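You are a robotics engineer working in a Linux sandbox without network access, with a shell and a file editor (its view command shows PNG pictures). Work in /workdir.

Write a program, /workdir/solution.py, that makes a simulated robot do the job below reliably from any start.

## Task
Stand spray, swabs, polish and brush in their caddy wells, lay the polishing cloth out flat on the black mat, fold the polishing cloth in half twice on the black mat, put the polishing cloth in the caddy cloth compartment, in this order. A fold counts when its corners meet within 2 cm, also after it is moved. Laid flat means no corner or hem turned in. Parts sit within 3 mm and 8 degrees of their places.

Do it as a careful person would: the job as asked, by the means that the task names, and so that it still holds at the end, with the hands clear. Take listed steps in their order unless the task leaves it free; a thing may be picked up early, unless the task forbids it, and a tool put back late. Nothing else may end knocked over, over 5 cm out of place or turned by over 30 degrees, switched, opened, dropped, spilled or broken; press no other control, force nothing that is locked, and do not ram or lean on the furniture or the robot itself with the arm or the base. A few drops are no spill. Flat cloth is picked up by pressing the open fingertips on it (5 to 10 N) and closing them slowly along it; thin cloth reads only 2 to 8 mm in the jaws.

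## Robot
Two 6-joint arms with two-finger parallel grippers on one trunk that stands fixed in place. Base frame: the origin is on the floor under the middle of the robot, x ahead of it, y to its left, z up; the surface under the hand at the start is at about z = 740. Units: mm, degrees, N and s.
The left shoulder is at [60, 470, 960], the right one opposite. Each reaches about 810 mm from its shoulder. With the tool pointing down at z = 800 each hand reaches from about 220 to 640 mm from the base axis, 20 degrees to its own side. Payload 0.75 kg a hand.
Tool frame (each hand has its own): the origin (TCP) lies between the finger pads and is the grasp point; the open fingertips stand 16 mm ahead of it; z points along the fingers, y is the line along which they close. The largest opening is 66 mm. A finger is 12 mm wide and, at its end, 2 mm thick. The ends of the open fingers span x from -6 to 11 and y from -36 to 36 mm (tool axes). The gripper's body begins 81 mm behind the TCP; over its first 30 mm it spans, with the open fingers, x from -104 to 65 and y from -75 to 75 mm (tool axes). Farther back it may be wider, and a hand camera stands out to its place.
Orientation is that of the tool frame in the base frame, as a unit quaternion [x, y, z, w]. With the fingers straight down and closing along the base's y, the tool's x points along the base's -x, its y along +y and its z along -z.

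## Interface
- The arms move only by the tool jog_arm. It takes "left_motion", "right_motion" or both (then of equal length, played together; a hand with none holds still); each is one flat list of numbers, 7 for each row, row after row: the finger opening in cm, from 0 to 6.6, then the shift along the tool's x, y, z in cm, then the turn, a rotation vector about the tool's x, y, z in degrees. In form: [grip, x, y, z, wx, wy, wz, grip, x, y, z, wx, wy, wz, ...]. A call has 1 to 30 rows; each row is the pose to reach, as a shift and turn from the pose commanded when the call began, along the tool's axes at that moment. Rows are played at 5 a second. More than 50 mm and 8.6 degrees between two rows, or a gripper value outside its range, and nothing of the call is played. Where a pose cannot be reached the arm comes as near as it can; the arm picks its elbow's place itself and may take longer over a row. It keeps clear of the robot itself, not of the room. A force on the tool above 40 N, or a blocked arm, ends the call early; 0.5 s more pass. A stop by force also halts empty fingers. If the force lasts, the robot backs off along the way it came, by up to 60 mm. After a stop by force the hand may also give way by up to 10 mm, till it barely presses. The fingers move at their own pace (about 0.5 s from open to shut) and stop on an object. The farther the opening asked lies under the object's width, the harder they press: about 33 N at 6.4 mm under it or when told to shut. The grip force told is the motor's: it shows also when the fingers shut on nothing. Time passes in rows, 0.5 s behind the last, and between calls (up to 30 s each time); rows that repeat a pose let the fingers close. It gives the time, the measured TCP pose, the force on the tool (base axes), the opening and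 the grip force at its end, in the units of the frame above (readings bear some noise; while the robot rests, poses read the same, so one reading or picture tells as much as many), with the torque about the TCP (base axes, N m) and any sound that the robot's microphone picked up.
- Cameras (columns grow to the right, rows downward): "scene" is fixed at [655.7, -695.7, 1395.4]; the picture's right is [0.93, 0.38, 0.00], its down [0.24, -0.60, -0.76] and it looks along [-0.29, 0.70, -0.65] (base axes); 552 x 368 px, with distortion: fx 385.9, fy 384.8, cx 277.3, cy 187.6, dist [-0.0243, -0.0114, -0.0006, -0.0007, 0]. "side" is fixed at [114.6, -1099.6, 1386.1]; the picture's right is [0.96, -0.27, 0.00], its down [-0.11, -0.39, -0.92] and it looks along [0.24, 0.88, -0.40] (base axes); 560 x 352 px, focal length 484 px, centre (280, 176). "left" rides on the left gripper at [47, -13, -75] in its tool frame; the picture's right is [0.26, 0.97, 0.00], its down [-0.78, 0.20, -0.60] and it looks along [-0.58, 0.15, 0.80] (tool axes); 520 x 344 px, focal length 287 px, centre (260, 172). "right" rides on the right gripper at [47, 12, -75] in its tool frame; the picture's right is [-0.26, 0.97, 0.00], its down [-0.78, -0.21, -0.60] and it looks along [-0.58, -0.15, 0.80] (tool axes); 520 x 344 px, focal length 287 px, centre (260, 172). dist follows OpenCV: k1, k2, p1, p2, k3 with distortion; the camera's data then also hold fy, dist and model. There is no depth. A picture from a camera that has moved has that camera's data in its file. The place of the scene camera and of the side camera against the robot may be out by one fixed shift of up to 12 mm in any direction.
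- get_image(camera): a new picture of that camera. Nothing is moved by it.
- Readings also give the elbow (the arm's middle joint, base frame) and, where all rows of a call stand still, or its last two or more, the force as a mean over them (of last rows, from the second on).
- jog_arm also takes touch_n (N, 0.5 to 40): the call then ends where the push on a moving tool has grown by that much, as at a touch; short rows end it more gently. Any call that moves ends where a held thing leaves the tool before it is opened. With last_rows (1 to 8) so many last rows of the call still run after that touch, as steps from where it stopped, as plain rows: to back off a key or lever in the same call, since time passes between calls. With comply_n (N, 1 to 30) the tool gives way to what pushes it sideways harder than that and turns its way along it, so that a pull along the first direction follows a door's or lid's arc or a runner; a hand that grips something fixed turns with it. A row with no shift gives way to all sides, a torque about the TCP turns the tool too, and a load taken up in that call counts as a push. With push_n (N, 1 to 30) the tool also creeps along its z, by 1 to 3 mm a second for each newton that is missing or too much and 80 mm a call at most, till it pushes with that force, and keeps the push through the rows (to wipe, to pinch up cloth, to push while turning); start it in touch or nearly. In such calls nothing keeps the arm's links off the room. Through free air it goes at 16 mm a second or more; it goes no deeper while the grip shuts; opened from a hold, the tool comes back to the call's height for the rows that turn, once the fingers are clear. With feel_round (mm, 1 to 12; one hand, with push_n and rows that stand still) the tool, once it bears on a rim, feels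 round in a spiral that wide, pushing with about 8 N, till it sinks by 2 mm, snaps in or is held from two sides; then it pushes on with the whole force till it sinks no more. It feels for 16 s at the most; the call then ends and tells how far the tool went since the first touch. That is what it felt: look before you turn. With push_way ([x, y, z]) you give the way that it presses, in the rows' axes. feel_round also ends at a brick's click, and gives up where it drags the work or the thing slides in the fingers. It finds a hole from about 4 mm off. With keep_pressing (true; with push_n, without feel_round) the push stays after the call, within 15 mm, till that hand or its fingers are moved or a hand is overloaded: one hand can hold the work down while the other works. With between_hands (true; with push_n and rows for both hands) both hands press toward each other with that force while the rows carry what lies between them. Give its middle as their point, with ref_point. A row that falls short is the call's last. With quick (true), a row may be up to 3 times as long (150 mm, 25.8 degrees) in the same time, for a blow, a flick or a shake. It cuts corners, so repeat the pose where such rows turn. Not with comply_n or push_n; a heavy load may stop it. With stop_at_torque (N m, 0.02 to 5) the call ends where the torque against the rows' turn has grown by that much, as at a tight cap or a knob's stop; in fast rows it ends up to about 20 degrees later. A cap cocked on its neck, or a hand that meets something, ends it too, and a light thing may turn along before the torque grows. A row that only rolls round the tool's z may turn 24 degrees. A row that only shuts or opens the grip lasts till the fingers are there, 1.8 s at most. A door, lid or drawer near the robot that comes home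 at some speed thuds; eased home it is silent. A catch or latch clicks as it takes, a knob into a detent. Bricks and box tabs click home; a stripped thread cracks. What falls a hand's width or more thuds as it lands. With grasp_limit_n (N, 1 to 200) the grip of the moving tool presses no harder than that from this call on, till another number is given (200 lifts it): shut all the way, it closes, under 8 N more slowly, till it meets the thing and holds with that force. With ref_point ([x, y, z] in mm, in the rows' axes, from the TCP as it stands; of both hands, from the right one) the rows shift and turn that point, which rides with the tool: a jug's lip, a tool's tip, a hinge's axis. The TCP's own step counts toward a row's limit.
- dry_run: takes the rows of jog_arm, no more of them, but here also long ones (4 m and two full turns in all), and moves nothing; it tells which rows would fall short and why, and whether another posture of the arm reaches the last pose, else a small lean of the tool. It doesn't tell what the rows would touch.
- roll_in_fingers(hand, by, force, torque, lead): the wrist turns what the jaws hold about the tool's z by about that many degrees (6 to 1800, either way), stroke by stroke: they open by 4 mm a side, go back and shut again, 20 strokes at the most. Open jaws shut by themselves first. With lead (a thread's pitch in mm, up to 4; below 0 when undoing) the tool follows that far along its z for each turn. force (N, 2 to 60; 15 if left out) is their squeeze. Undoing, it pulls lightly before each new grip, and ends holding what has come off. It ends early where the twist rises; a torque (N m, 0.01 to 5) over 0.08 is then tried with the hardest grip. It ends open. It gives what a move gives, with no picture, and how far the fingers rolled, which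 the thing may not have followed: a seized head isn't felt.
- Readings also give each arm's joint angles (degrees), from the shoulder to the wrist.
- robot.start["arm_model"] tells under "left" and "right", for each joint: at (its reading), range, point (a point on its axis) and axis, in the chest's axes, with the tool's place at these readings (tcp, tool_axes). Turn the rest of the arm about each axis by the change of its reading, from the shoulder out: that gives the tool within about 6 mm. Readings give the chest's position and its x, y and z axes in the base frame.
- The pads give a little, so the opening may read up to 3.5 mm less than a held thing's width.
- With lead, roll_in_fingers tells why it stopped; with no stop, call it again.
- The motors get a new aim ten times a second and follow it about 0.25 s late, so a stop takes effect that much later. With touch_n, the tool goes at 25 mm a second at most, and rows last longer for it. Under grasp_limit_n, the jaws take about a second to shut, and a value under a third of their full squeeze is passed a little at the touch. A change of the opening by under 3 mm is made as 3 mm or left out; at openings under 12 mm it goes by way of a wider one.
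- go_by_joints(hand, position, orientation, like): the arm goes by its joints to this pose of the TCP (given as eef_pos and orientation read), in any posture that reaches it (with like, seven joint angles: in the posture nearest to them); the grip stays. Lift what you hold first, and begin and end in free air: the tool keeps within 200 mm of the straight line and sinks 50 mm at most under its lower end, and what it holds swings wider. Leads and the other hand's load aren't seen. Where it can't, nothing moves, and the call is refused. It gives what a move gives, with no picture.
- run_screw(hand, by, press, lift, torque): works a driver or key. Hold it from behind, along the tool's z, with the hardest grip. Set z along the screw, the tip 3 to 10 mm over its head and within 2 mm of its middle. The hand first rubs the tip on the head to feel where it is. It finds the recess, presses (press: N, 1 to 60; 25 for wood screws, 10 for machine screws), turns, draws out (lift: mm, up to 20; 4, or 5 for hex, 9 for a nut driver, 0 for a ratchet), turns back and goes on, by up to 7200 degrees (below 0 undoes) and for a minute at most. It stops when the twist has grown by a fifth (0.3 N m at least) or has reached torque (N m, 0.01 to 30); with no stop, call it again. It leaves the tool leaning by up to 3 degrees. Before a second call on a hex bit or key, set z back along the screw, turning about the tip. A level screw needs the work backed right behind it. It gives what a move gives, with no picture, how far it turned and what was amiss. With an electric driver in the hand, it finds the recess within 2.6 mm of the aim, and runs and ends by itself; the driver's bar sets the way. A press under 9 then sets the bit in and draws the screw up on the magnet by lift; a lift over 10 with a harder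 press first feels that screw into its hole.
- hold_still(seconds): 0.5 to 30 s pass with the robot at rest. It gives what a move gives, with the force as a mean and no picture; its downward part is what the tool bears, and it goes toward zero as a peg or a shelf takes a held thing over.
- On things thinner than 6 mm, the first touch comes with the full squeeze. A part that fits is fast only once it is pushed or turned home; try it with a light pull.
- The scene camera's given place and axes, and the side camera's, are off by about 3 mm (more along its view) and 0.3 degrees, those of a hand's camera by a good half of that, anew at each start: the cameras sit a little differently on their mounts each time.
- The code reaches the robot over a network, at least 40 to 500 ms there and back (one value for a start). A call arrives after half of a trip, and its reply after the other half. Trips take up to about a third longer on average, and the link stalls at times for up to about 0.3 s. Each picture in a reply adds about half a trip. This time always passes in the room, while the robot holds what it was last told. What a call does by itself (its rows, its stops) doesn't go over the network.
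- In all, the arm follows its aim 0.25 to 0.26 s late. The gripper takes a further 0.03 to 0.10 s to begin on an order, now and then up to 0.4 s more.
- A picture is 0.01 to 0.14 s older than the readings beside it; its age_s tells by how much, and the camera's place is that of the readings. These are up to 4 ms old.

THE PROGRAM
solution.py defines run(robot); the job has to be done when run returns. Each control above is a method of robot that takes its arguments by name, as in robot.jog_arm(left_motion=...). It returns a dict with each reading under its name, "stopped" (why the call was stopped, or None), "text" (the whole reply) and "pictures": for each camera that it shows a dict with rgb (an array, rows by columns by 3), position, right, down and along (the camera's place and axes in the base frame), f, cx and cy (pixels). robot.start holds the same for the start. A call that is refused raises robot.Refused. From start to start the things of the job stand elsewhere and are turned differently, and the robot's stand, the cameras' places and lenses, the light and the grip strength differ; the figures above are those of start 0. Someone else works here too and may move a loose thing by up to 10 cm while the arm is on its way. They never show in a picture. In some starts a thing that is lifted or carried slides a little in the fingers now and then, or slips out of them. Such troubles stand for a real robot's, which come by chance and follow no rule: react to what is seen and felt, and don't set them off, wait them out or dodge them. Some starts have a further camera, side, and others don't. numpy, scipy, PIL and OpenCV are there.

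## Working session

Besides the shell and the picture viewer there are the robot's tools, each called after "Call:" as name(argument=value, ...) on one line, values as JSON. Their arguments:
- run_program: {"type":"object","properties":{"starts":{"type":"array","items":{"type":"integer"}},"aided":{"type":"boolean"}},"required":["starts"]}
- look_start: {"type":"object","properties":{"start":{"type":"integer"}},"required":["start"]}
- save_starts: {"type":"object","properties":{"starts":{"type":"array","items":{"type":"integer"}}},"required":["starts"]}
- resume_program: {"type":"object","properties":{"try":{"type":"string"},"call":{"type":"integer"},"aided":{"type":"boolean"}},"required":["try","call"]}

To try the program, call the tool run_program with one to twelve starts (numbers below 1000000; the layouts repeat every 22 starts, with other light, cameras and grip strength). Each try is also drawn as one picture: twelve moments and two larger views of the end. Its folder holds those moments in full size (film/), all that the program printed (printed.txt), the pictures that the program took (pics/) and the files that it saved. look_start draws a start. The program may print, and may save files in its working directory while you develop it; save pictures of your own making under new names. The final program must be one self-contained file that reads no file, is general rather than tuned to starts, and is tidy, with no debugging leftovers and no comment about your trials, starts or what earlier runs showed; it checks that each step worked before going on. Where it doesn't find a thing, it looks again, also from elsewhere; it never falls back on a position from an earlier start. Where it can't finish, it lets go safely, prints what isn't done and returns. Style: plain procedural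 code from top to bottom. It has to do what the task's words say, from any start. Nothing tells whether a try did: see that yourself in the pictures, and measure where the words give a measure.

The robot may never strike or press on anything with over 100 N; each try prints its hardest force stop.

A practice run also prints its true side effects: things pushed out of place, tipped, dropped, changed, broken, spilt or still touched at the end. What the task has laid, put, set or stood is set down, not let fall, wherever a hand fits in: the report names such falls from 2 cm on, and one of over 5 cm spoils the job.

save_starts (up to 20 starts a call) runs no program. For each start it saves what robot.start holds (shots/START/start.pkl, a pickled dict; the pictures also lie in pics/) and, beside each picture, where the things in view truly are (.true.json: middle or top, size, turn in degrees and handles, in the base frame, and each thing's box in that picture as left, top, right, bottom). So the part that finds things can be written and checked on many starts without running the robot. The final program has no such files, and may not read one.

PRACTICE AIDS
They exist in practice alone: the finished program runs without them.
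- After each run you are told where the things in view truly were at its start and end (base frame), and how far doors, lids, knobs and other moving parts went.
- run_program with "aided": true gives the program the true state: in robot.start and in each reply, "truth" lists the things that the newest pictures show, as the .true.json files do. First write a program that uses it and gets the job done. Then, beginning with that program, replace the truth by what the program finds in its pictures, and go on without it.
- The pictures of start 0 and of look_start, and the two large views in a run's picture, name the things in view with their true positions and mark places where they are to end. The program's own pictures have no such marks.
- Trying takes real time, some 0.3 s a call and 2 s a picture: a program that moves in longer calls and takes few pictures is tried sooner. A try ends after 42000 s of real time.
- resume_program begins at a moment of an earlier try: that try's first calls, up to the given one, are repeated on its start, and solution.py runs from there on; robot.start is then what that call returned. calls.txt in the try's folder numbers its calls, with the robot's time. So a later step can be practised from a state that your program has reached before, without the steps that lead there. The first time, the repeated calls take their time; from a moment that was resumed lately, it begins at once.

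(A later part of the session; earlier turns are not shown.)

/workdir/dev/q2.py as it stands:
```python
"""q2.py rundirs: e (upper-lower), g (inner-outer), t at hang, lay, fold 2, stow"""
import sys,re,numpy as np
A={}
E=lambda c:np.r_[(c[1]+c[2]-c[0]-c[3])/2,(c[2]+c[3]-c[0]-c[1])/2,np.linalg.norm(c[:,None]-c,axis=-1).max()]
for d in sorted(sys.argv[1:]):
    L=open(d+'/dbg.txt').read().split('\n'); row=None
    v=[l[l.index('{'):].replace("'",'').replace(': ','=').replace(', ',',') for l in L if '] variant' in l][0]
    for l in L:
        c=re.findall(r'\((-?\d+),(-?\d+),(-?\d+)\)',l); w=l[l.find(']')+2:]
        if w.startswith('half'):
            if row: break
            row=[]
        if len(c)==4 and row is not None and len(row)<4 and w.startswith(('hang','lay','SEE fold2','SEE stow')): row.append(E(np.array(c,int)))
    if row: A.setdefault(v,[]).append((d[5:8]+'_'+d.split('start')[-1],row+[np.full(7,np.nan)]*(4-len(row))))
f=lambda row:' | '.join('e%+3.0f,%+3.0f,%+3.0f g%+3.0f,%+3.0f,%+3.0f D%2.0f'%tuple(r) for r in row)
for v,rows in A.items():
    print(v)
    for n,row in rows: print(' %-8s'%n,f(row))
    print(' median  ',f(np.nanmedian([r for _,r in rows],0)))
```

Call:
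run_program(starts=[902,903,904,905,906,907,908,909,910,911,912,913], aided=true)

```text
start 902: the program ran to its end; ended at 593 s after 374 calls; force stops 0; side effects: none; picture: runs/050_start902/film.png
truly, at the start (base frame, mm): spray bottle middle [293.0, 143.0, 791.0], turned 93.0 degrees; swab tube middle [340.0, 249.0, 781.0], turned -36.0 degrees; polish bottle middle [308.0, 427.0, 777.0], turned 44.0 degrees; lens brush middle [363.0, 410.0, 780.0], turned -122.0 degrees; polishing cloth middle [544.0, -66.0, 756.0], its own corners [[564.0, 45.0, 741.0], [556.0, -48.0, 741.0], [621.0, -171.0, 745.0], [433.0, -35.0, 741.0]], 31% lying open; black mat top [479.0, -76.0, 740.0], turned -93.0 degrees; caddy cloth compartment top [495.0, 229.0, 744.0], turned -93.0 degrees; disc care caddy middle [497.0, 269.0, 753.0], turned -93.0 degrees
truly, at the end (base frame, mm): spray bottle middle [293.0, 143.0, 791.0], turned 92.0 degrees; swab tube middle [340.0, 249.0, 781.0], turned -36.0 degrees; polish bottle middle [308.0, 427.0, 777.0], turned 44.0 degrees; lens brush middle [363.0, 410.0, 780.0], turned -122.0 degrees; polishing cloth middle [510.0, 248.0, 749.0], its own corners [[443.0, 175.0, 747.0], [438.0, 179.0, 751.0], [431.0, 184.0, 747.0], [435.0, 183.0, 746.0]], 26% lying open; black mat top [479.0, -76.0, 740.0], turned -93.0 degrees; caddy cloth compartment top [495.0, 229.0, 744.0], turned -93.0 degrees; disc care caddy middle [497.0, 269.0, 753.0], turned -93.0 degrees

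start 903: the program ran to its end; ended at 529 s after 393 calls; force stops 0; side effects: none; picture: runs/050_start903/film.png
truly, at the start (base frame, mm): spray bottle middle [348.0, 228.0, 791.0], turned -139.0 degrees; swab tube middle [366.0, 93.0, 781.0], turned 29.0 degrees; polish bottle middle [323.0, 313.0, 777.0], turned 102.0 degrees; lens brush middle [309.0, 403.0, 780.0], turned -59.0 degrees; polishing cloth middle [595.0, -124.0, 753.0], its own corners [[610.0, -9.0, 741.0], [605.0, -108.0, 741.0], [636.0, -265.0, 741.0], [472.0, -119.0, 741.0]], 35% lying open; black mat top [494.0, -73.0, 740.0], turned -94.0 degrees; caddy cloth compartment top [515.0, 232.0, 744.0], turned -94.0 degrees; disc care caddy middle [517.0, 272.0, 753.0], turned -94.0 degrees
truly, at the end (base frame, mm): spray bottle middle [348.0, 228.0, 791.0], turned -139.0 degrees; swab tube middle [304.0, 170.0, 753.0], turned 103.0 degrees; polish bottle middle [323.0, 313.0, 777.0], turned 102.0 degrees; lens brush middle [309.0, 403.0, 780.0], turned -59.0 degrees; polishing cloth middle [526.0, 234.0, 749.0], its own corners [[467.0, 148.0, 745.0], [467.0, 166.0, 756.0], [455.0, 168.0, 749.0], [458.0, 154.0, 746.0]], 27% lying open; black mat top [494.0, -73.0, 740.0], turned -94.0 degrees; caddy cloth compartment top [515.0, 232.0, 744.0], turned -94.0 degrees; disc care caddy middle [517.0, 272.0, 753.0], turned -94.0 degrees

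start 904: the program ran to its end; ended at 522 s after 391 calls; force stops 0; side effects: none; picture: runs/050_start904/film.png
truly, at the start (base frame, mm): spray bottle middle [320.0, 141.0, 791.0], turned 13.0 degrees; swab tube middle [345.0, 429.0, 781.0], turned -164.0 degrees; polish bottle middle [362.0, 231.0, 777.0], turned -114.0 degrees; lens brush middle [348.0, 370.0, 780.0], turned -121.0 degrees; polishing cloth middle [557.0, -151.0, 754.0], its own corners [[552.0, -34.0, 741.0], [571.0, -123.0, 742.0], [655.0, -274.0, 741.0], [438.0, -162.0, 741.0]], 34% lying open; black mat top [496.0, -124.0, 740.0], turned -96.0 degrees; caddy cloth compartment top [527.0, 180.0, 744.0], turned -96.0 degrees; disc care caddy middle [531.0, 220.0, 753.0], turned -96.0 degrees
truly, at the end (base frame, mm): spray bottle middle [320.0, 141.0, 791.0], turned 13.0 degrees; swab tube middle [345.0, 429.0, 781.0], turned -164.0 degrees; polish bottle middle [362.0, 231.0, 777.0], turned -114.0 degrees; lens brush middle [348.0, 370.0, 780.0], turned -121.0 degrees; polishing cloth middle [531.0, 196.0, 748.0], its own corners [[456.0, 122.0, 745.0], [457.0, 140.0, 755.0], [451.0, 142.0, 751.0], [453.0, 127.0, 745.0]], 27% lying open; black mat top [496.0, -124.0, 740.0], turned -96.0 degrees; caddy cloth compartment top [527.0, 180.0, 744.0], turned -96.0 degrees; disc care caddy middle [531.0, 220.0, 753.0], turned -96.0 degrees

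start 905: the program ran to its end; ended at 605 s after 418 calls; force stops 0; side effects: none; picture: runs/050_start905/film.png
truly, at the start (base frame, mm): spray bottle middle [476.0, 131.0, 791.0], turned -110.0 degrees; swab tube middle [308.0, 480.0, 781.0], turned 131.0 degrees; polish bottle middle [293.0, 324.0, 777.0], turned -52.0 degrees; lens brush middle [290.0, 372.0, 780.0], turned -68.0 degrees; polishing cloth middle [533.0, -56.0, 752.0], its own corners [[483.0, 46.0, 741.0], [538.0, -19.0, 741.0], [672.0, -137.0, 741.0], [425.0, -104.0, 743.0]], 38% lying open; black mat top [498.0, -31.0, 740.0], turned -85.0 degrees; caddy cloth compartment top [474.0, 273.0, 744.0], turned -85.0 degrees; disc care caddy middle [471.0, 313.0, 753.0], turned -85.0 degrees
truly, at the end (base frame, mm): spray bottle middle [486.0, 127.0, 791.0], turned -106.0 degrees; swab tube middle [308.0, 480.0, 781.0], turned 131.0 degrees; polish bottle middle [293.0, 324.0, 777.0], turned -52.0 degrees; lens brush middle [290.0, 372.0, 780.0], turned -68.0 degrees; polishing cloth middle [507.0, -37.0, 742.0], its own corners [[630.0, 133.0, 741.0], [670.0, -162.0, 741.0], [393.0, -209.0, 741.0], [339.0, 85.0, 741.0]], 98% lying open; black mat top [498.0, -31.0, 740.0], turned -85.0 degrees; caddy cloth compartment top [474.0, 273.0, 744.0], turned -85.0 degrees; disc care caddy middle [471.0, 313.0, 753.0], turned -85.0 degrees
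)
<run_path>.Unfinished: the cloth is not folded and stowed

start 906: the program ran to its end; ended at 522 s after 401 calls; force stops 0; side effects: none; picture: runs/050_start906/film.png
truly, at the start (base frame, mm): spray bottle middle [294.0, 294.0, 791.0], turned 152.0 degrees; swab tube middle [308.0, 6.0, 781.0], turned 15.0 degrees; polish bottle middle [260.0, 459.0, 777.0], turned 154.0 degrees; lens brush middle [265.0, 347.0, 780.0], turned -115.0 degrees; polishing cloth middle [503.0, -26.0, 754.0], its own corners [[482.0, 83.0, 741.0], [496.0, -14.0, 742.0], [603.0, -148.0, 741.0], [393.0, -39.0, 743.0]], 34% lying open; black mat top [486.0, -12.0, 740.0], turned -83.0 degrees; caddy cloth compartment top [449.0, 292.0, 744.0], turned -83.0 degrees; disc care caddy middle [444.0, 331.0, 753.0], turned -83.0 degrees
truly, at the end (base frame, mm): spray bottle middle [294.0, 294.0, 791.0], turned 152.0 degrees; swab tube middle [337.0, 175.0, 753.0], turned 82.0 degrees; polish bottle middle [260.0, 459.0, 777.0], turned 154.0 degrees; lens brush middle [265.0, 347.0, 780.0], turned -115.0 degrees; polishing cloth middle [453.0, 300.0, 748.0], its own corners [[401.0, 208.0, 745.0], [401.0, 223.0, 756.0], [392.0, 224.0, 749.0], [395.0, 213.0, 745.0]], 26% lying open; black mat top [486.0, -12.0, 740.0], turned -83.0 degrees; caddy cloth compartment top [446.0, 301.0, 744.0], turned -85.0 degrees; disc care caddy middle [442.0, 341.0, 753.0], turned -85.0 degrees

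start 907: the program ran to its end; ended at 633 s after 439 calls; force stops 0; side effects: none; picture: runs/050_start907/film.png
truly, at the start (base frame, mm): spray bottle middle [334.0, 16.0, 791.0], turned 15.0 degrees; swab tube middle [288.0, 275.0, 781.0], turned -70.0 degrees; polish bottle middle [366.0, 105.0, 777.0], turned 125.0 degrees; lens brush middle [316.0, 476.0, 780.0], turned -75.0 degrees; polishing cloth middle [453.0, -148.0, 754.0], its own corners [[407.0, -35.0, 741.0], [458.0, -112.0, 741.0], [595.0, -231.0, 741.0], [347.0, -209.0, 741.0]], 36% lying open; black mat top [413.0, -41.0, 740.0], turned -92.0 degrees; caddy cloth compartment top [422.0, 264.0, 744.0], turned -92.0 degrees; disc care caddy middle [423.0, 304.0, 753.0], turned -92.0 degrees
truly, at the end (base frame, mm): spray bottle middle [285.0, 17.0, 791.0], turned 17.0 degrees; swab tube middle [288.0, 275.0, 781.0], turned -70.0 degrees; polish bottle middle [334.0, 150.0, 752.0], turned -98.0 degrees; lens brush middle [316.0, 476.0, 780.0], turned -75.0 degrees; polishing cloth middle [395.0, -35.0, 744.0], its own corners [[271.0, 101.0, 741.0], [266.0, -179.0, 742.0], [537.0, -180.0, 744.0], [527.0, 115.0, 742.0]], 84% lying open; black mat top [413.0, -41.0, 740.0], turned -92.0 degrees; caddy cloth compartment top [422.0, 264.0, 744.0], turned -92.0 degrees; disc care caddy middle [423.0, 304.0, 753.0], turned -92.0 degrees
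)
<run_path>.Unfinished: the cloth is not folded and stowed

start 908: the program ran to its end; ended at 555 s after 402 calls; force stops 0; side effects: care swabs on the floor; picture: runs/050_start908/film.png
truly, at the start (base frame, mm): spray bottle middle [367.0, 272.0, 791.0], turned 123.0 degrees; swab tube middle [382.0, -24.0, 781.0], turned 102.0 degrees; polish bottle middle [323.0, 417.0, 777.0], turned 171.0 degrees; lens brush middle [326.0, 362.0, 780.0], turned -81.0 degrees; polishing cloth middle [568.0, -113.0, 754.0], its own corners [[542.0, -11.0, 741.0], [581.0, -83.0, 741.0], [677.0, -224.0, 741.0], [455.0, -142.0, 741.0]], 35% lying open; black mat top [498.0, -100.0, 740.0], turned -94.0 degrees; caddy cloth compartment top [517.0, 205.0, 744.0], turned -94.0 degrees; disc care caddy middle [519.0, 244.0, 753.0], turned -94.0 degrees
truly, at the end (base frame, mm): spray bottle middle [367.0, 272.0, 791.0], turned 123.0 degrees; swab tube middle [604.0, 368.0, 13.0], turned 43.0 degrees; polish bottle middle [323.0, 417.0, 777.0], turned 171.0 degrees; lens brush middle [326.0, 362.0, 780.0], turned -81.0 degrees; polishing cloth middle [517.0, 217.0, 749.0], its own corners [[446.0, 137.0, 746.0], [453.0, 155.0, 757.0], [443.0, 160.0, 751.0], [440.0, 145.0, 749.0]], 26% lying open; black mat top [498.0, -100.0, 740.0], turned -94.0 degrees; caddy cloth compartment top [517.0, 205.0, 744.0], turned -94.0 degrees; disc care caddy middle [519.0, 244.0, 753.0], turned -94.0 degrees

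start 909: the program ran to its end; ended at 656 s after 395 calls; force stops 0; side effects: none; picture: runs/050_start909/film.png
truly, at the start (base frame, mm): spray bottle middle [363.0, 90.0, 791.0], turned 99.0 degrees; swab tube middle [296.0, 154.0, 781.0], turned -126.0 degrees; polish bottle middle [328.0, 336.0, 777.0], turned 17.0 degrees; lens brush middle [328.0, 419.0, 780.0], turned -91.0 degrees; polishing cloth middle [528.0, -193.0, 753.0], its own corners [[525.0, -74.0, 741.0], [539.0, -170.0, 741.0], [633.0, -315.0, 741.0], [415.0, -202.0, 741.0]], 34% lying open; black mat top [487.0, -75.0, 740.0], turned -92.0 degrees; caddy cloth compartment top [498.0, 230.0, 744.0], turned -92.0 degrees; disc care caddy middle [500.0, 270.0, 753.0], turned -92.0 degrees
truly, at the end (base frame, mm): spray bottle middle [279.0, 120.0, 756.0], turned -80.0 degrees; swab tube middle [296.0, 154.0, 781.0], turned -126.0 degrees; polish bottle middle [328.0, 336.0, 777.0], turned 17.0 degrees; lens brush middle [328.0, 419.0, 780.0], turned -91.0 degrees; polishing cloth middle [504.0, 241.0, 748.0], its own corners [[442.0, 158.0, 746.0], [441.0, 174.0, 757.0], [432.0, 173.0, 750.0], [438.0, 161.0, 747.0]], 26% lying open; black mat top [487.0, -75.0, 740.0], turned -92.0 degrees; caddy cloth compartment top [498.0, 230.0, 744.0], turned -92.0 degrees; disc care caddy middle [500.0, 270.0, 753.0], turned -92.0 degrees

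start 910: the program ran to its end; ended at 560 s after 407 calls; force stops 0; side effects: none; picture: runs/050_start910/film.png
truly, at the start (base frame, mm): spray bottle middle [331.0, 79.0, 791.0], turned 134.0 degrees; swab tube middle [369.0, 365.0, 781.0], turned -70.0 degrees; polish bottle middle [374.0, 301.0, 777.0], turned 165.0 degrees; lens brush middle [312.0, 407.0, 780.0], turned -84.0 degrees; polishing cloth middle [509.0, -42.0, 755.0], its own corners [[483.0, 60.0, 743.0], [514.0, -13.0, 741.0], [611.0, -158.0, 741.0], [397.0, -59.0, 743.0]], 33% lying open; black mat top [491.0, -1.0, 740.0], turned -93.0 degrees; caddy cloth compartment top [509.0, 304.0, 744.0], turned -93.0 degrees; disc care caddy middle [512.0, 344.0, 753.0], turned -93.0 degrees
truly, at the end (base frame, mm): spray bottle middle [318.0, 89.0, 791.0], turned 140.0 degrees; swab tube middle [369.0, 365.0, 781.0], turned -70.0 degrees; polish bottle middle [374.0, 301.0, 777.0], turned 165.0 degrees; lens brush middle [312.0, 407.0, 780.0], turned -84.0 degrees; polishing cloth middle [392.0, -50.0, 744.0], its own corners [[355.0, -144.0, 742.0], [357.0, -133.0, 750.0], [344.0, -140.0, 746.0], [350.0, -141.0, 745.0]], 27% lying open; black mat top [491.0, -1.0, 740.0], turned -93.0 degrees; caddy cloth compartment top [509.0, 304.0, 744.0], turned -93.0 degrees; disc care caddy middle [512.0, 344.0, 753.0], turned -93.0 degrees

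start 911: the program ran to its end; ended at 531 s after 390 calls; force stops 0; side effects: none; picture: runs/050_start911/film.png
truly, at the start (base frame, mm): spray bottle middle [327.0, 120.0, 791.0], turned 142.0 degrees; swab tube middle [288.0, 261.0, 781.0], turned 54.0 degrees; polish bottle middle [360.0, 430.0, 777.0], turned 46.0 degrees; lens brush middle [336.0, 306.0, 780.0], turned -128.0 degrees; polishing cloth middle [576.0, -143.0, 752.0], its own corners [[578.0, -27.0, 741.0], [567.0, -126.0, 741.0], [633.0, -312.0, 741.0], [455.0, -129.0, 741.0]], 40% lying open; black mat top [474.0, -100.0, 740.0], turned -93.0 degrees; caddy cloth compartment top [488.0, 205.0, 744.0], turned -93.0 degrees; disc care caddy middle [490.0, 245.0, 753.0], turned -93.0 degrees
truly, at the end (base frame, mm): spray bottle middle [310.0, 131.0, 791.0], turned 140.0 degrees; swab tube middle [288.0, 261.0, 781.0], turned 54.0 degrees; polish bottle middle [360.0, 430.0, 777.0], turned 46.0 degrees; lens brush middle [336.0, 306.0, 780.0], turned -128.0 degrees; polishing cloth middle [501.0, 223.0, 748.0], its own corners [[435.0, 144.0, 745.0], [445.0, 147.0, 758.0], [432.0, 152.0, 750.0], [432.0, 151.0, 749.0]], 25% lying open; black mat top [474.0, -100.0, 740.0], turned -93.0 degrees; caddy cloth compartment top [488.0, 205.0, 744.0], turned -93.0 degrees; disc care caddy middle [490.0, 245.0, 753.0], turned -93.0 degrees

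start 912: the program ran to its end; ended at 600 s after 432 calls; force stops 0; side effects: none; picture: runs/050_start912/film.png
truly, at the start (base frame, mm): spray bottle middle [405.0, 45.0, 791.0], turned -75.0 degrees; swab tube middle [369.0, -42.0, 781.0], turned -133.0 degrees; polish bottle middle [325.0, 430.0, 777.0], turned -161.0 degrees; lens brush middle [437.0, 420.0, 780.0], turned -86.0 degrees; polishing cloth middle [497.0, -121.0, 755.0], its own corners [[472.0, -15.0, 741.0], [507.0, -93.0, 741.0], [601.0, -238.0, 741.0], [385.0, -130.0, 741.0]], 34% lying open; black mat top [438.0, -108.0, 740.0], turned -96.0 degrees; caddy cloth compartment top [471.0, 196.0, 744.0], turned -96.0 degrees; disc care caddy middle [475.0, 235.0, 753.0], turned -96.0 degrees
truly, at the end (base frame, mm): spray bottle middle [330.0, 83.0, 756.0], turned 89.0 degrees; swab tube middle [199.0, -88.0, 59.0], turned 42.0 degrees; polish bottle middle [325.0, 430.0, 777.0], turned -161.0 degrees; lens brush middle [437.0, 420.0, 780.0], turned -86.0 degrees; polishing cloth middle [425.0, -82.0, 743.0], its own corners [[277.0, 52.0, 741.0], [297.0, -241.0, 741.0], [562.0, -216.0, 741.0], [544.0, 66.0, 757.0]], 92% lying open; black mat top [438.0, -108.0, 740.0], turned -96.0 degrees; caddy cloth compartment top [471.0, 196.0, 744.0], turned -96.0 degrees; disc care caddy middle [475.0, 235.0, 753.0], turned -96.0 degrees

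start 913: the program ran to its end; ended at 562 s after 380 calls; force stops 0; side effects: none; picture: runs/050_start913/film.png
truly, at the start (base frame, mm): spray bottle middle [332.0, 174.0, 791.0], turned 32.0 degrees; swab tube middle [333.0, 430.0, 781.0], turned -113.0 degrees; polish bottle middle [333.0, 301.0, 777.0], turned -166.0 degrees; lens brush middle [298.0, 376.0, 780.0], turned -84.0 degrees; polishing cloth middle [520.0, -192.0, 753.0], its own corners [[526.0, -79.0, 741.0], [533.0, -176.0, 741.0], [573.0, -352.0, 741.0], [392.0, -190.0, 741.0]], 37% lying open; black mat top [471.0, -85.0, 740.0], turned -93.0 degrees; caddy cloth compartment top [489.0, 220.0, 744.0], turned -93.0 degrees; disc care caddy middle [492.0, 260.0, 753.0], turned -93.0 degrees
truly, at the end (base frame, mm): spray bottle middle [332.0, 174.0, 791.0], turned 32.0 degrees; swab tube middle [333.0, 430.0, 781.0], turned -113.0 degrees; polish bottle middle [333.0, 301.0, 777.0], turned -166.0 degrees; lens brush middle [298.0, 376.0, 780.0], turned -84.0 degrees; polishing cloth middle [508.0, 220.0, 748.0], its own corners [[447.0, 142.0, 746.0], [450.0, 143.0, 754.0], [439.0, 145.0, 749.0], [435.0, 147.0, 747.0]], 26% lying open; black mat top [471.0, -85.0, 740.0], turned -93.0 degrees; caddy cloth compartment top [489.0, 220.0, 744.0], turned -93.0 degrees; disc care caddy middle [492.0, 260.0, 753.0], turned -93.0 degrees
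```

```bash
cd /workdir && python3 dev/sum.py runs/050_* | cut -c1-260; python3 dev/q2.py runs/050_* | grep -v median | paste - - | sed 's/steps=10,inset=20.0,wider=11,//' | cut -c1-250
```

```text
== 050_start902 {steps=10,inset=20.0,wider=11,side=1,late=0,grip=(30.0,40.0,0.45)} real 2560 
 35 - s0.30 200x253 S180,204,204,93 d39,6,131,59 h55 o0.31 D153,139,93,232,223,123 top49 | shut [2.8];
 71 pull s0.61 283x294 S297,62,267,291 d21,4,10,27 h27 o0.60 D265,205,94,293,293,267 top41 | shut [2.5,2.5];
 120 spread s0.97 298x299 S273,292,283,294 d10,7,4,9 h3 o0.96 D281,271,292,295,409,396 top13 |
 159 draw s0.99 302x302 S290,289,289,295 d9,4,3,5 h2 o0.98 D287,289,289,296,417,404 top10 |
 201 iron s1.00 304x302 S289,295,296,297 d5,4,2,1 h3 o1.00 D295,288,296,297,413,418 top8 | shut [2.2,2.0];
 244 fold1 s0.51 150x306 S143,296,142,303 d2,5,5,1 h2 o0.51 D5,6,295,296,293,298 top12 (3,147,1)(3,-149,3)(-3,-147,1)(-2,149,1) | TRY beyond 7.00; shut 3.50  D5,5,296,296,294,298 top17; TRY tip 39 [45,72,99,126] D5,4,282,285,282,285 top38; LOSTr; TRY span 137.
 337 fold2 s0.26 158x154 S149,137,153,142 d6,8,9,4 h4 o0.26 D10,9,10,8,17,5 top30 (-8,5,2)(1,1,6)(8,-4,3)(0,-3,2) | shut [3.0];
 374 stow s0.26 158x155 S147,142,153,136 d4,5,13,3 h4 o0.26 D11,9,7,4,15,7 top30 (-6,5,7)(-1,1,11)(6,-4,7)(2,-3,6) |
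== 050_start903 {steps=10,inset=20.0,wider=11,side=-4,late=0,grip=(28.0,38.0,0.785)} real 2243 
 35 - s0.35 193x286 S135,250,222,120 d70,20,25,4 h45 o0.35 D176,160,99,219,257,133 top40 | shut [2.3];
 73 pull s0.69 294x294 S279,110,260,291 d7,48,7,28 h12 o0.67 D278,209,133,294,310,311 top47 | shut [2.3,2.3];
 123 spread s0.96 297x300 S271,290,279,294 d10,7,4,12 h3 o0.96 D277,270,289,294,408,391 top11 |
 161 draw s0.99 304x301 S289,285,288,293 d9,3,3,9 h4 o0.98 D286,288,285,294,416,400 top11 |
 203 iron s1.00 302x305 S290,298,297,296 d5,2,2,1 h3 o1.00 D297,287,298,296,411,421 top10 | shut [2.3,1.8];
 246 fold1 s0.51 153x303 S143,297,147,298 d1,6,5,3 h1 o0.51 D3,5,296,298,297,298 top10 (5,148,2)(-1,-149,4)(-6,-149,1)(2,150,1) | TRY beyond 2.00; TRY beyond 11.00; TRY beyond 7.50; shut 3.20  D3,5,293,296,293,296 top15; TRY tip 41 [39,68,97,126] D3,5,277,280,
 357 fold2 s0.27 161x153 S147,140,157,145 d5,6,9,2 h2 o0.26 D10,13,8,6,17,8 top20 (-6,5,1)(-3,2,8)(7,-5,4)(2,-2,2) | shut [2.1];
 393 stow s0.26 159x161 S135,153,154,138 d5,15,9,1 h3 o0.27 D10,14,21,14,23,18 top26 (-4,12,5)(-6,-6,16)(6,-10,9)(4,5,6) |
== 050_start904 {steps=10,inset=20.0,wider=11,side=1,late=7,grip=(21.0,32.0,0)} real 2296 
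 35 - s0.35 201x268 S147,223,214,133 d93,2,36,3 h50 o0.34 D171,172,91,244,261,138 top44 | shut [2.7];
 73 pull s0.60 278x280 S128,219,252,291 d19,8,22,18 h25 o0.60 D224,207,91,294,277,262 top41 | shut [2.7,2.5];
 123 spread s0.96 297x300 S273,288,286,296 d9,6,3,5 h4 o0.96 D284,271,289,297,410,396 top13 |
 162 draw s0.99 303x301 S287,287,291,294 d10,4,2,4 h4 o0.98 D291,287,285,296,416,404 top10 |
 204 iron s1.00 302x301 S290,295,296,296 d5,4,2,1 h3 o1.00 D295,290,295,297,414,419 top7 | shut [2.1,1.7]; OOR;
 248 fold1 s0.50 150x303 S141,296,144,298 d4,4,6,1 h2 o0.51 D3,7,296,298,297,297 top11 (4,148,2)(1,-148,5)(-5,-149,1)(1,149,1) | TRY beyond 8.00; TRY beyond 7.00; shut 2.90  D2,6,295,296,296,296 top18; TRY tip 43 [39,67,94,122] D2,5,284,286,285,284 top38; TRY 
 356 fold2 s0.26 156x155 S150,147,151,146 d4,5,5,2 h1 o0.26 D8,9,11,7,14,11 top17 (-5,4,1)(-3,0,11)(6,-2,7)(2,-1,1) | shut [2.3];
 391 stow s0.27 155x166 S146,162,149,135 d9,7,5,6 h3 o0.27 D5,7,20,16,21,16 top21 (-3,11,5)(-2,-7,15)(4,-9,11)(1,6,5) |
== 050_start905 {steps=10,inset=20.0,wider=11,side=-4,late=7,grip=(30.0,40.0,0.45)} real 2211 <run_path>.Unfinished: the cloth is not folded and stowed
 35 - s0.38 196x273 S153,270,192,136 d26,9,24,8 h43 o0.38 D160,178,85,249,263,141 top45 | shut [2.9];
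 73 pull s0.51 248x270 S115,198,229,285 d37,4,16,18 h31 o0.50 D186,175,80,289,252,212 top43 | shut [2.4,3.3];
 124 spread s0.97 298x301 S282,287,280,295 d11,7,3,3 h3 o0.96 D279,279,288,296,414,394 top12 |
 153 draw s0.98 302x301 S289,280,293,296 d10,3,2,4 h6 o0.96 D291,288,280,296,413,404 top11 |
 195 iron s1.00 304x300 S288,296,297,296 d5,4,2,1 h13 o1.00 D296,286,295,298,412,419 top7 |
 236 iron s0.99 303x301 S296,296,290,297 d1,3,1,1 h4 o0.99 D290,295,295,298,422,411 top10 | thick [17.6,2.2]; shut [17.6,2.2]; TRY put back [17.6,2.2] D296,265,296,298,412,405 top15;
 283 miss s0.99 295x304 S287,296,291,297 d3,3,2,3 h14 o0.98 D291,286,297,298,417,412 top9 |
 324 iron s0.99 304x300 S293,295,295,296 d2,1,2,1 h11 o0.98 D295,293,297,296,414,422 top7 |
 355 iron s0.99 304x300 S296,297,288,297 d2,2,1,1 h4 o0.98 D288,296,297,297,422,412 top12 | thick [16.9,2.6]; shut [16.9,2.6]; TRY put back [16.9,2.6] D278,268,299,299,410,400 top15;
 393 miss s0.98 295x303 S285,297,291,297 d3,1,3,2 h3 o0.98 D291,284,299,298,417,412 top10 | thick [18.3,2.0]; shut [18.3,2.0]; TRY put back [18.3,2.0] D297,266,298,299,413,408 top13;
== 050_start906 {steps=10,inset=20.0,wider=11,side=1,late=0,grip=(28.0,38.0,0.785)} real 2371 
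 35 - s0.33 178x268 S139,266,180,125 d12,13,11,3 h36 o0.34 D151,171,98,236,260,105 top53 | LOSTr; shut [2.2];
 75 pull s0.50 255x272 S106,205,243,287 d15,5,25,21 h28 o0.49 D212,155,103,291,258,218 top49 | shut [2.6,2.4];
 125 spread s0.95 299x299 S275,287,283,290 d10,7,5,2 h17 o0.94 D283,274,288,290,410,392 top16 |
 164 draw s0.98 303x301 S285,285,290,296 d9,6,3,4 h6 o0.98 D291,285,286,295,417,402 top11 |
 206 iron s1.00 303x302 S288,295,296,298 d5,3,2,2 h5 o1.00 D296,287,296,297,415,417 top11 | shut [2.2,2.4];
 250 fold1 s0.51 152x304 S145,297,144,299 d2,5,4,1 h2 o0.51 D4,5,295,298,296,298 top10 (1,147,1)(2,-148,6)(0,-149,1)(-3,150,1) | TRY beyond 2.50; TRY beyond 11.50; TRY beyond 5.50; shut 2.90  D3,5,293,296,293,296 top16; TRY tip 38 [45,72,98,125] D3,5,281,284,2
 367 fold2 s0.26 155x155 S148,147,147,147 d5,4,7,3 h2 o0.26 D8,12,13,6,12,14 top20 (-2,6,1)(-6,0,12)(5,-4,7)(3,-1,1) | shut [2.9];
 401 stow s0.25 154x161 S140,153,153,127 d8,10,10,3 h5 o0.26 D7,11,18,12,18,16 top30 (-2,10,5)(-5,-5,16)(4,-8,9)(3,3,5) |
== 050_start907 {steps=10,inset=20.0,wider=11,side=-4,late=0,grip=(21.0,32.0,0)} real 2304 <run_path>.Unfinished: the cloth is not folded and stowed
 35 - s0.34 199x278 S149,277,208,124 d58,1,26,120 h43 o0.36 D184,181,92,248,271,147 top43 | TRY uncurl 43 -13 (-51,-9,1);
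 62 uncurl s0.32 189x278 S146,274,22,256 d68,2,29,1 h43 o0.33 D207,182,92,223,272,154 top39 | shut [2.4];
 101 pull s0.48 222x283 S122,222,190,285 d37,4,5,19 h66 o0.48 D157,208,91,290,286,196 top49 | shut [2.4,2.2];
 150 spread s0.87 283x303 S272,290,276,288 d9,6,3,1 h52 o0.88 D276,271,290,285,406,387 top25 |
 188 draw s0.92 300x300 S290,291,290,290 d10,4,1,0 h64 o0.96 D291,290,291,288,417,403 top21 |
 230 iron s0.96 302x302 S291,298,297,292 d4,5,1,2 h55 o0.97 D296,290,297,292,414,417 top17 |
 271 iron s0.94 303x301 S298,296,289,294 d11,3,1,1 h58 o0.97 D290,296,296,293,421,409 top15 |
 312 iron s0.96 300x306 S294,297,297,292 d1,4,0,1 h46 o0.97 D295,293,297,292,413,419 top11 |
 353 iron s0.95 302x300 S297,295,292,295 d10,3,1,2 h54 o0.99 D289,297,296,295,420,411 top12 | shut [2.6,2.4];
 403 turn s0.80 268x303 S255,295,207,298 d4,8,6,4 h7 o0.79 D151,233,297,281,380,302 top22 | shut [2.0,2.2];
== 050_start908 {steps=10,inset=20.0,wider=11,side=1,late=7,grip=(30.0,40.0,0.45)} real 2452 
 35 - s0.35 194x268 S138,232,208,131 d82,12,34,1 h48 o0.35 D157,170,81,236,252,139 top46 | shut [2.8];
 73 pull s0.56 254x291 S263,70,241,288 d15,53,2,41 h20 o0.55 D220,194,82,293,250,266 top38 | shut [3.1,3.5]; None ['heard: thud'];
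 124 spread s0.97 294x300 S275,291,283,294 d12,7,3,4 h3 o0.96 D281,272,291,296,408,398 top12 |
 163 draw s0.99 303x302 S289,285,294,295 d12,3,2,3 h4 o0.98 D292,287,285,294,414,405 top11 |
 205 iron s1.01 304x303 S290,300,297,295 d6,2,1,2 h3 o0.98 D296,286,297,296,412,419 top7 | shut [2.8,2.8];
 248 fold1 s0.52 154x304 S144,298,149,298 d3,4,4,4 h1 o0.52 D3,5,297,297,296,298 top9 (3,148,3)(0,-149,4)(-4,-148,1)(1,149,1) | TRY beyond 2.00; TRY beyond 8.00; TRY beyond 6.00; shut 4.90  D3,5,297,296,295,298 top17; TRY tip 43 [39,69,98,127] D3,5,285,285,283
 366 fold2 s0.26 157x153 S148,144,152,143 d5,5,6,3 h2 o0.26 D12,8,10,2,12,10 top21 (-6,4,2)(-2,2,11)(3,-3,6)(4,-3,4) | shut [2.4];
 402 stow s0.26 156x165 S138,148,151,130 d3,21,6,4 h5 o0.26 D10,12,22,15,23,18 top38 (0,12,6)(-8,-5,17)(2,-11,11)(6,4,9) |
== 050_start909 {steps=10,inset=20.0,wider=11,side=-4,late=7,grip=(28.0,38.0,0.785)} real 2612 
 35 - s0.33 188x268 S146,265,194,135 d16,4,2,6 h44 o0.34 D168,172,97,245,264,128 top56 | shut [2.3];
 73 pull s0.62 266x288 S141,218,255,291 d16,7,11,23 h23 o0.61 D222,209,105,293,294,257 top39 | shut [2.9,2.6];
 122 spread s0.92 288x303 S275,289,256,295 d14,5,4,1 h3 o0.91 D255,274,289,293,409,377 top23 |
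 161 draw s0.98 305x301 S288,278,293,296 d11,2,3,3 h8 o0.97 D290,288,278,295,410,403 top15 |
 203 iron s1.00 303x302 S286,298,296,297 d7,1,2,2 h3 o0.99 D295,285,297,298,410,420 top11 | shut [2.9,2.6];
 246 fold1 s0.51 153x302 S145,298,146,300 d3,2,5,2 h1 o0.51 D3,7,297,297,296,298 top9 (4,148,1)(1,-149,4)(-6,-148,1)(1,150,1) | TRY beyond 1.50; TRY beyond 11.00; TRY beyond 7.00; shut 4.10  D2,6,296,295,294,297 top16; TRY tip 41 [39,68,97,125] D2,6,281,282,28
 359 fold2 s0.27 159x155 S151,145,156,142 d4,4,6,3 h2 o0.26 D5,9,9,5,10,7 top21 (-3,3,2)(-1,0,10)(5,-3,3)(0,0,3) | shut [6.4];
 395 stow s0.26 154x161 S138,158,150,139 d5,10,4,1 h3 o0.26 D5,11,19,13,18,16 top24 (-3,9,6)(-3,-7,17)(6,-7,10)(1,5,7) |
== 050_start910 {steps=10,inset=20.0,wider=11,side=1,late=0,grip=(21.0,32.0,0)} real 2422 
 35 - s0.33 186x275 S129,233,203,134 d61,14,33,71 h40 o0.33 D146,174,79,235,252,125 top48 | shut [2.0];
 73 pull s0.55 247x292 S126,210,236,289 d18,5,9,28 h17 o0.54 D201,202,78,293,266,235 top37 | shut [2.3,2.3];
 133 spread s0.89 290x300 S278,287,225,301 d7,6,3,42 h35 o0.93 D280,277,289,289,413,390 top19 |
 171 draw s0.99 301x301 S288,289,292,296 d6,5,3,2 h3 o0.99 D291,287,290,295,416,407 top9 |
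 213 iron s0.99 300x302 S287,293,291,295 d5,4,3,3 h3 o0.98 D292,285,293,296,416,408 top8 | shut [2.0,2.3];
 256 fold1 s0.51 153x305 S141,298,147,296 d6,5,6,2 h3 o0.51 D5,8,294,297,301,291 top11 (5,150,2)(-2,-145,5)(-5,-151,1)(2,146,1) | TRY beyond 0.50; TRY beyond 11.50; TRY beyond 6.50; shut 3.00  D2,7,294,297,299,292 top19; TRY tip 39 [39,68,96,125] D1,7,280,284,
 375 fold2 s0.26 156x156 S150,148,147,143 d4,5,7,4 h2 o0.26 D6,17,12,7,12,11 top29 (-2,4,2)(-8,-4,10)(8,-1,6)(2,1,5) | shut [0.0]; TRY put back [0.0] D6,16,13,6,12,11 top28;
 407 stow s0.27 157x157 S147,147,152,146 d4,5,7,5 h1 o0.27 D6,15,13,6,12,11 top25 (-2,5,2)(-7,-4,10)(7,-2,6)(2,1,5) |
== 050_start911 {steps=10,inset=20.0,wider=11,side=-4,late=0,grip=(30.0,40.0,0.45)} real 2358 
 35 - s0.39 194x300 S140,263,211,132 d22,28,41,11 h50 o0.40 D159,197,99,255,290,112 top43 | shut [3.1];
 73 pull s0.68 294x295 S192,188,239,293 d9,5,41,20 h18 o0.66 D258,193,115,295,302,259 top42 | shut [1.9,1.9];
 123 spread s0.96 296x302 S276,291,283,296 d11,3,5,6 h4 o0.95 D283,271,290,297,411,395 top17 |
 162 draw s0.99 303x300 S292,286,293,294 d8,3,3,3 h3 o0.98 D291,289,286,294,418,403 top11 |
 204 iron s1.01 302x307 S295,298,297,295 d5,0,1,1 h4 o0.99 D296,290,296,295,412,420 top7 | shut [2.2,1.6];
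 249 fold1 s0.50 149x303 S141,298,142,298 d3,5,4,2 h1 o0.51 D5,11,295,298,298,296 top13 (2,148,2)(4,-147,9)(-4,-150,1)(-2,149,1) | TRY beyond 10.00; TRY beyond 6.50; shut 3.90  D3,10,295,297,296,296 top16; TRY tip 41 [45,71,96,122] D3,10,284,289,286,286 top36;
 353 fold2 s0.27 159x156 S144,149,153,145 d3,13,5,3 h2 o0.26 D11,18,16,6,10,23 top22 (-2,0,1)(-10,5,15)(6,0,7)(7,-5,4) | shut [4.5];
 390 stow s0.25 157x152 S140,147,151,137 d7,7,5,1 h3 o0.25 D8,16,16,1,9,16 top31 (1,4,5)(-9,2,18)(4,-4,10)(4,-3,9) |
== 050_start912 {steps=10,inset=20.0,wider=11,side=1,late=7,grip=(28.0,38.0,0.785)} real 2558 
 35 - s0.34 182x270 S132,264,179,148 d30,6,47,20 h56 o0.34 D144,172,85,241,257,127 top49 | shut [3.2];
 73 pull s0.51 253x272 S78,230,225,286 d34,2,37,17 h17 o0.51 D189,189,79,289,247,237 top43 | LOSTl; shut [2.5,2.2]; None ['heard: thud, thud'];
 123 spread s0.97 295x303 S278,287,284,286 d9,6,3,11 h2 o0.96 D271,278,288,286,414,380 top12 |
 162 draw s0.99 300x301 S289,288,291,285 d8,4,2,13 h2 o0.98 D279,288,288,284,416,390 top10 |
 203 iron s0.97 298x318 S290,295,275,303 d4,3,0,6 h12 o0.97 D280,290,295,281,406,405 top9 | shut [2.5,2.5];
 248 turn s0.87 268x308 S241,308,265,297 d2,9,2,2 h9 o0.86 D247,209,297,287,361,379 top22 | shut [2.2,2.2];
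 298 spread s0.94 288x302 S281,297,279,289 d2,5,6,1 h24 o0.94 D274,284,289,289,406,397 top23 |
 337 draw s1.00 305x299 S289,291,290,295 d5,4,4,7 h4 o1.00 D283,290,295,284,413,402 top12 | shut [2.2,2.2];
 381 fold1 s0.52 158x314 S153,294,141,294 d6,20,10,0 h7 o0.53 D15,34,297,290,282,305 top14 (6,143,1)(-18,-154,1)(13,-139,1)(-1,150,13) | LOSTr; shut [2.5,2.5]; TRY unfold False 25.00 279 turn;
 432 turn s0.93 286x306 S264,290,280,294 d3,5,6,5 h6 o0.92 D267,266,293,283,391,394 top18 |
== 050_start913 {steps=10,inset=20.0,wider=11,side=-4,late=7,grip=(21.0,32.0,0)} real 2329 
 35 - s0.36 201x292 S144,259,221,115 d16,24,20,26 h41 o0.37 D174,180,97,242,277,141 top44 | shut [3.1];
 73 pull s0.63 278x291 S159,207,252,293 d15,1,33,19 h26 o0.63 D236,198,106,294,284,271 top37 | shut [3.1,2.8];
 122 spread s0.96 292x304 S277,292,272,297 d10,5,4,10 h2 o0.96 D270,275,291,296,413,387 top20 |
 161 draw s0.98 302x300 S292,281,289,296 d10,3,2,4 h4 o0.97 D288,291,282,297,416,402 top11 |
 203 iron s1.00 302x302 S292,297,298,296 d4,1,2,1 h3 o1.00 D295,290,295,297,415,419 top7 | shut [1.8,1.8]; OOR;
 247 fold1 s0.51 151x303 S144,297,146,300 d2,4,4,2 h1 o0.51 D4,5,295,297,297,296 top11 (4,148,2)(0,-148,5)(-4,-149,1)(-1,149,1) | TRY beyond 4.00; shut 3.00  D2,5,295,297,296,296 top19; TRY tip 39 [45,71,96,122] D2,5,282,285,284,284 top42; TRY span 133.32 135.
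 344 fold2 s0.27 161x159 S141,153,155,144 d3,13,4,3 h2 o0.27 D15,13,10,11,11,21 top18 (-6,-1,1)(-8,6,9)(5,3,4)(8,-8,3) | shut [3.9];
 380 stow s0.26 162x153 S144,141,154,140 d10,6,9,2 h2 o0.26 D13,12,8,4,9,17 top25 (-4,3,6)(-7,2,14)(4,-1,9)(8,-3,7) |
{side=1,late=0,grip=(30.0,40.0,0.45)}	 050_902  e+28, -7, +2 g -6, -8, -9 D35 | e +6, +0, +2 g +7, -4, -2 D14 | e +8, -2, +2 g +8, -6, -2 D18 | e +4, -2, +2 g +8, -6, -2 D15
{side=-4,late=0,grip=(28.0,38.0,0.785)}	 050_903  e+32, -2, +8 g -3,-10,-10 D41 | e +5, -3,+10 g+13, -5, -2 D21 | e +4, -3, +4 g +9, -7, -2 D17 | e +0,-16, +7 g+10, -6, -3 D24
{side=1,late=7,grip=(21.0,32.0,0)}	 050_904  e+33, -0,+12 g -5, -6, -8 D43 | e -0, +1, +8 g +8, -2, -2 D14 | e +3, -2, +8 g +8, -4, -2 D14 | e +2,-16, +8 g +5, -4, -2 D22
{side=1,late=0,grip=(28.0,38.0,0.785)}	 050_906  e+32, -0,+12 g -4, -6, -8 D41 | e -0, -8,+20 g +8, -2, -4 D27 | e -1, -4, +8 g +8, -6, -2 D14 | e -1,-13, +8 g +7, -5, -4 D19
{side=1,late=7,grip=(30.0,40.0,0.45)}	 050_908  e+28, +1,+12 g -2, -7, -6 D37 | e +0, -2, +8 g +8, -4, -0 D14 | e +2, -1, +6 g +8, -6, -2 D12 | e -6,-16, +6 g +8, -7, -2 D24
{side=-4,late=7,grip=(28.0,38.0,0.785)}	 050_909  e+32, -0,+11 g -6, -8, -9 D44 | e +4, -0, +9 g +4, -2, -3 D12 | e +4, -3, +4 g +4, -3, -3 D10 | e +2,-14, +7 g +6, -2, -3 D19
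{side=1,late=0,grip=(21.0,32.0,0)}	 050_910  e+34, -6, +8 g +0, -4,-10 D46 | e -2, -4, +5 g+12, +1, +0 D18 | e +0, -5, +4 g+10, +0, -0 D17 | e +0, -6, +4 g +9, -1, -0 D15
{side=-4,late=0,grip=(30.0,40.0,0.45)}	 050_911  e+29, +4,+14 g -5, -8,-11 D44 | e -6, +5,+11 g+14, -1, -4 D26 | e -4, +5, +8 g+12, -5, -2 D23 | e -5, -2, +7 g +8, -6, -2 D17
{side=-4,late=7,grip=(21.0,32.0,0)}	 050_913  e+30, +2,+13 g -4, -8,-10 D42 | e -5, +9, +7 g+15, -4, -2 D25 | e -2, +9, +4 g+14, -5, -2 D22 | e -4, +0, +5 g+12, -4, -2 D17
```

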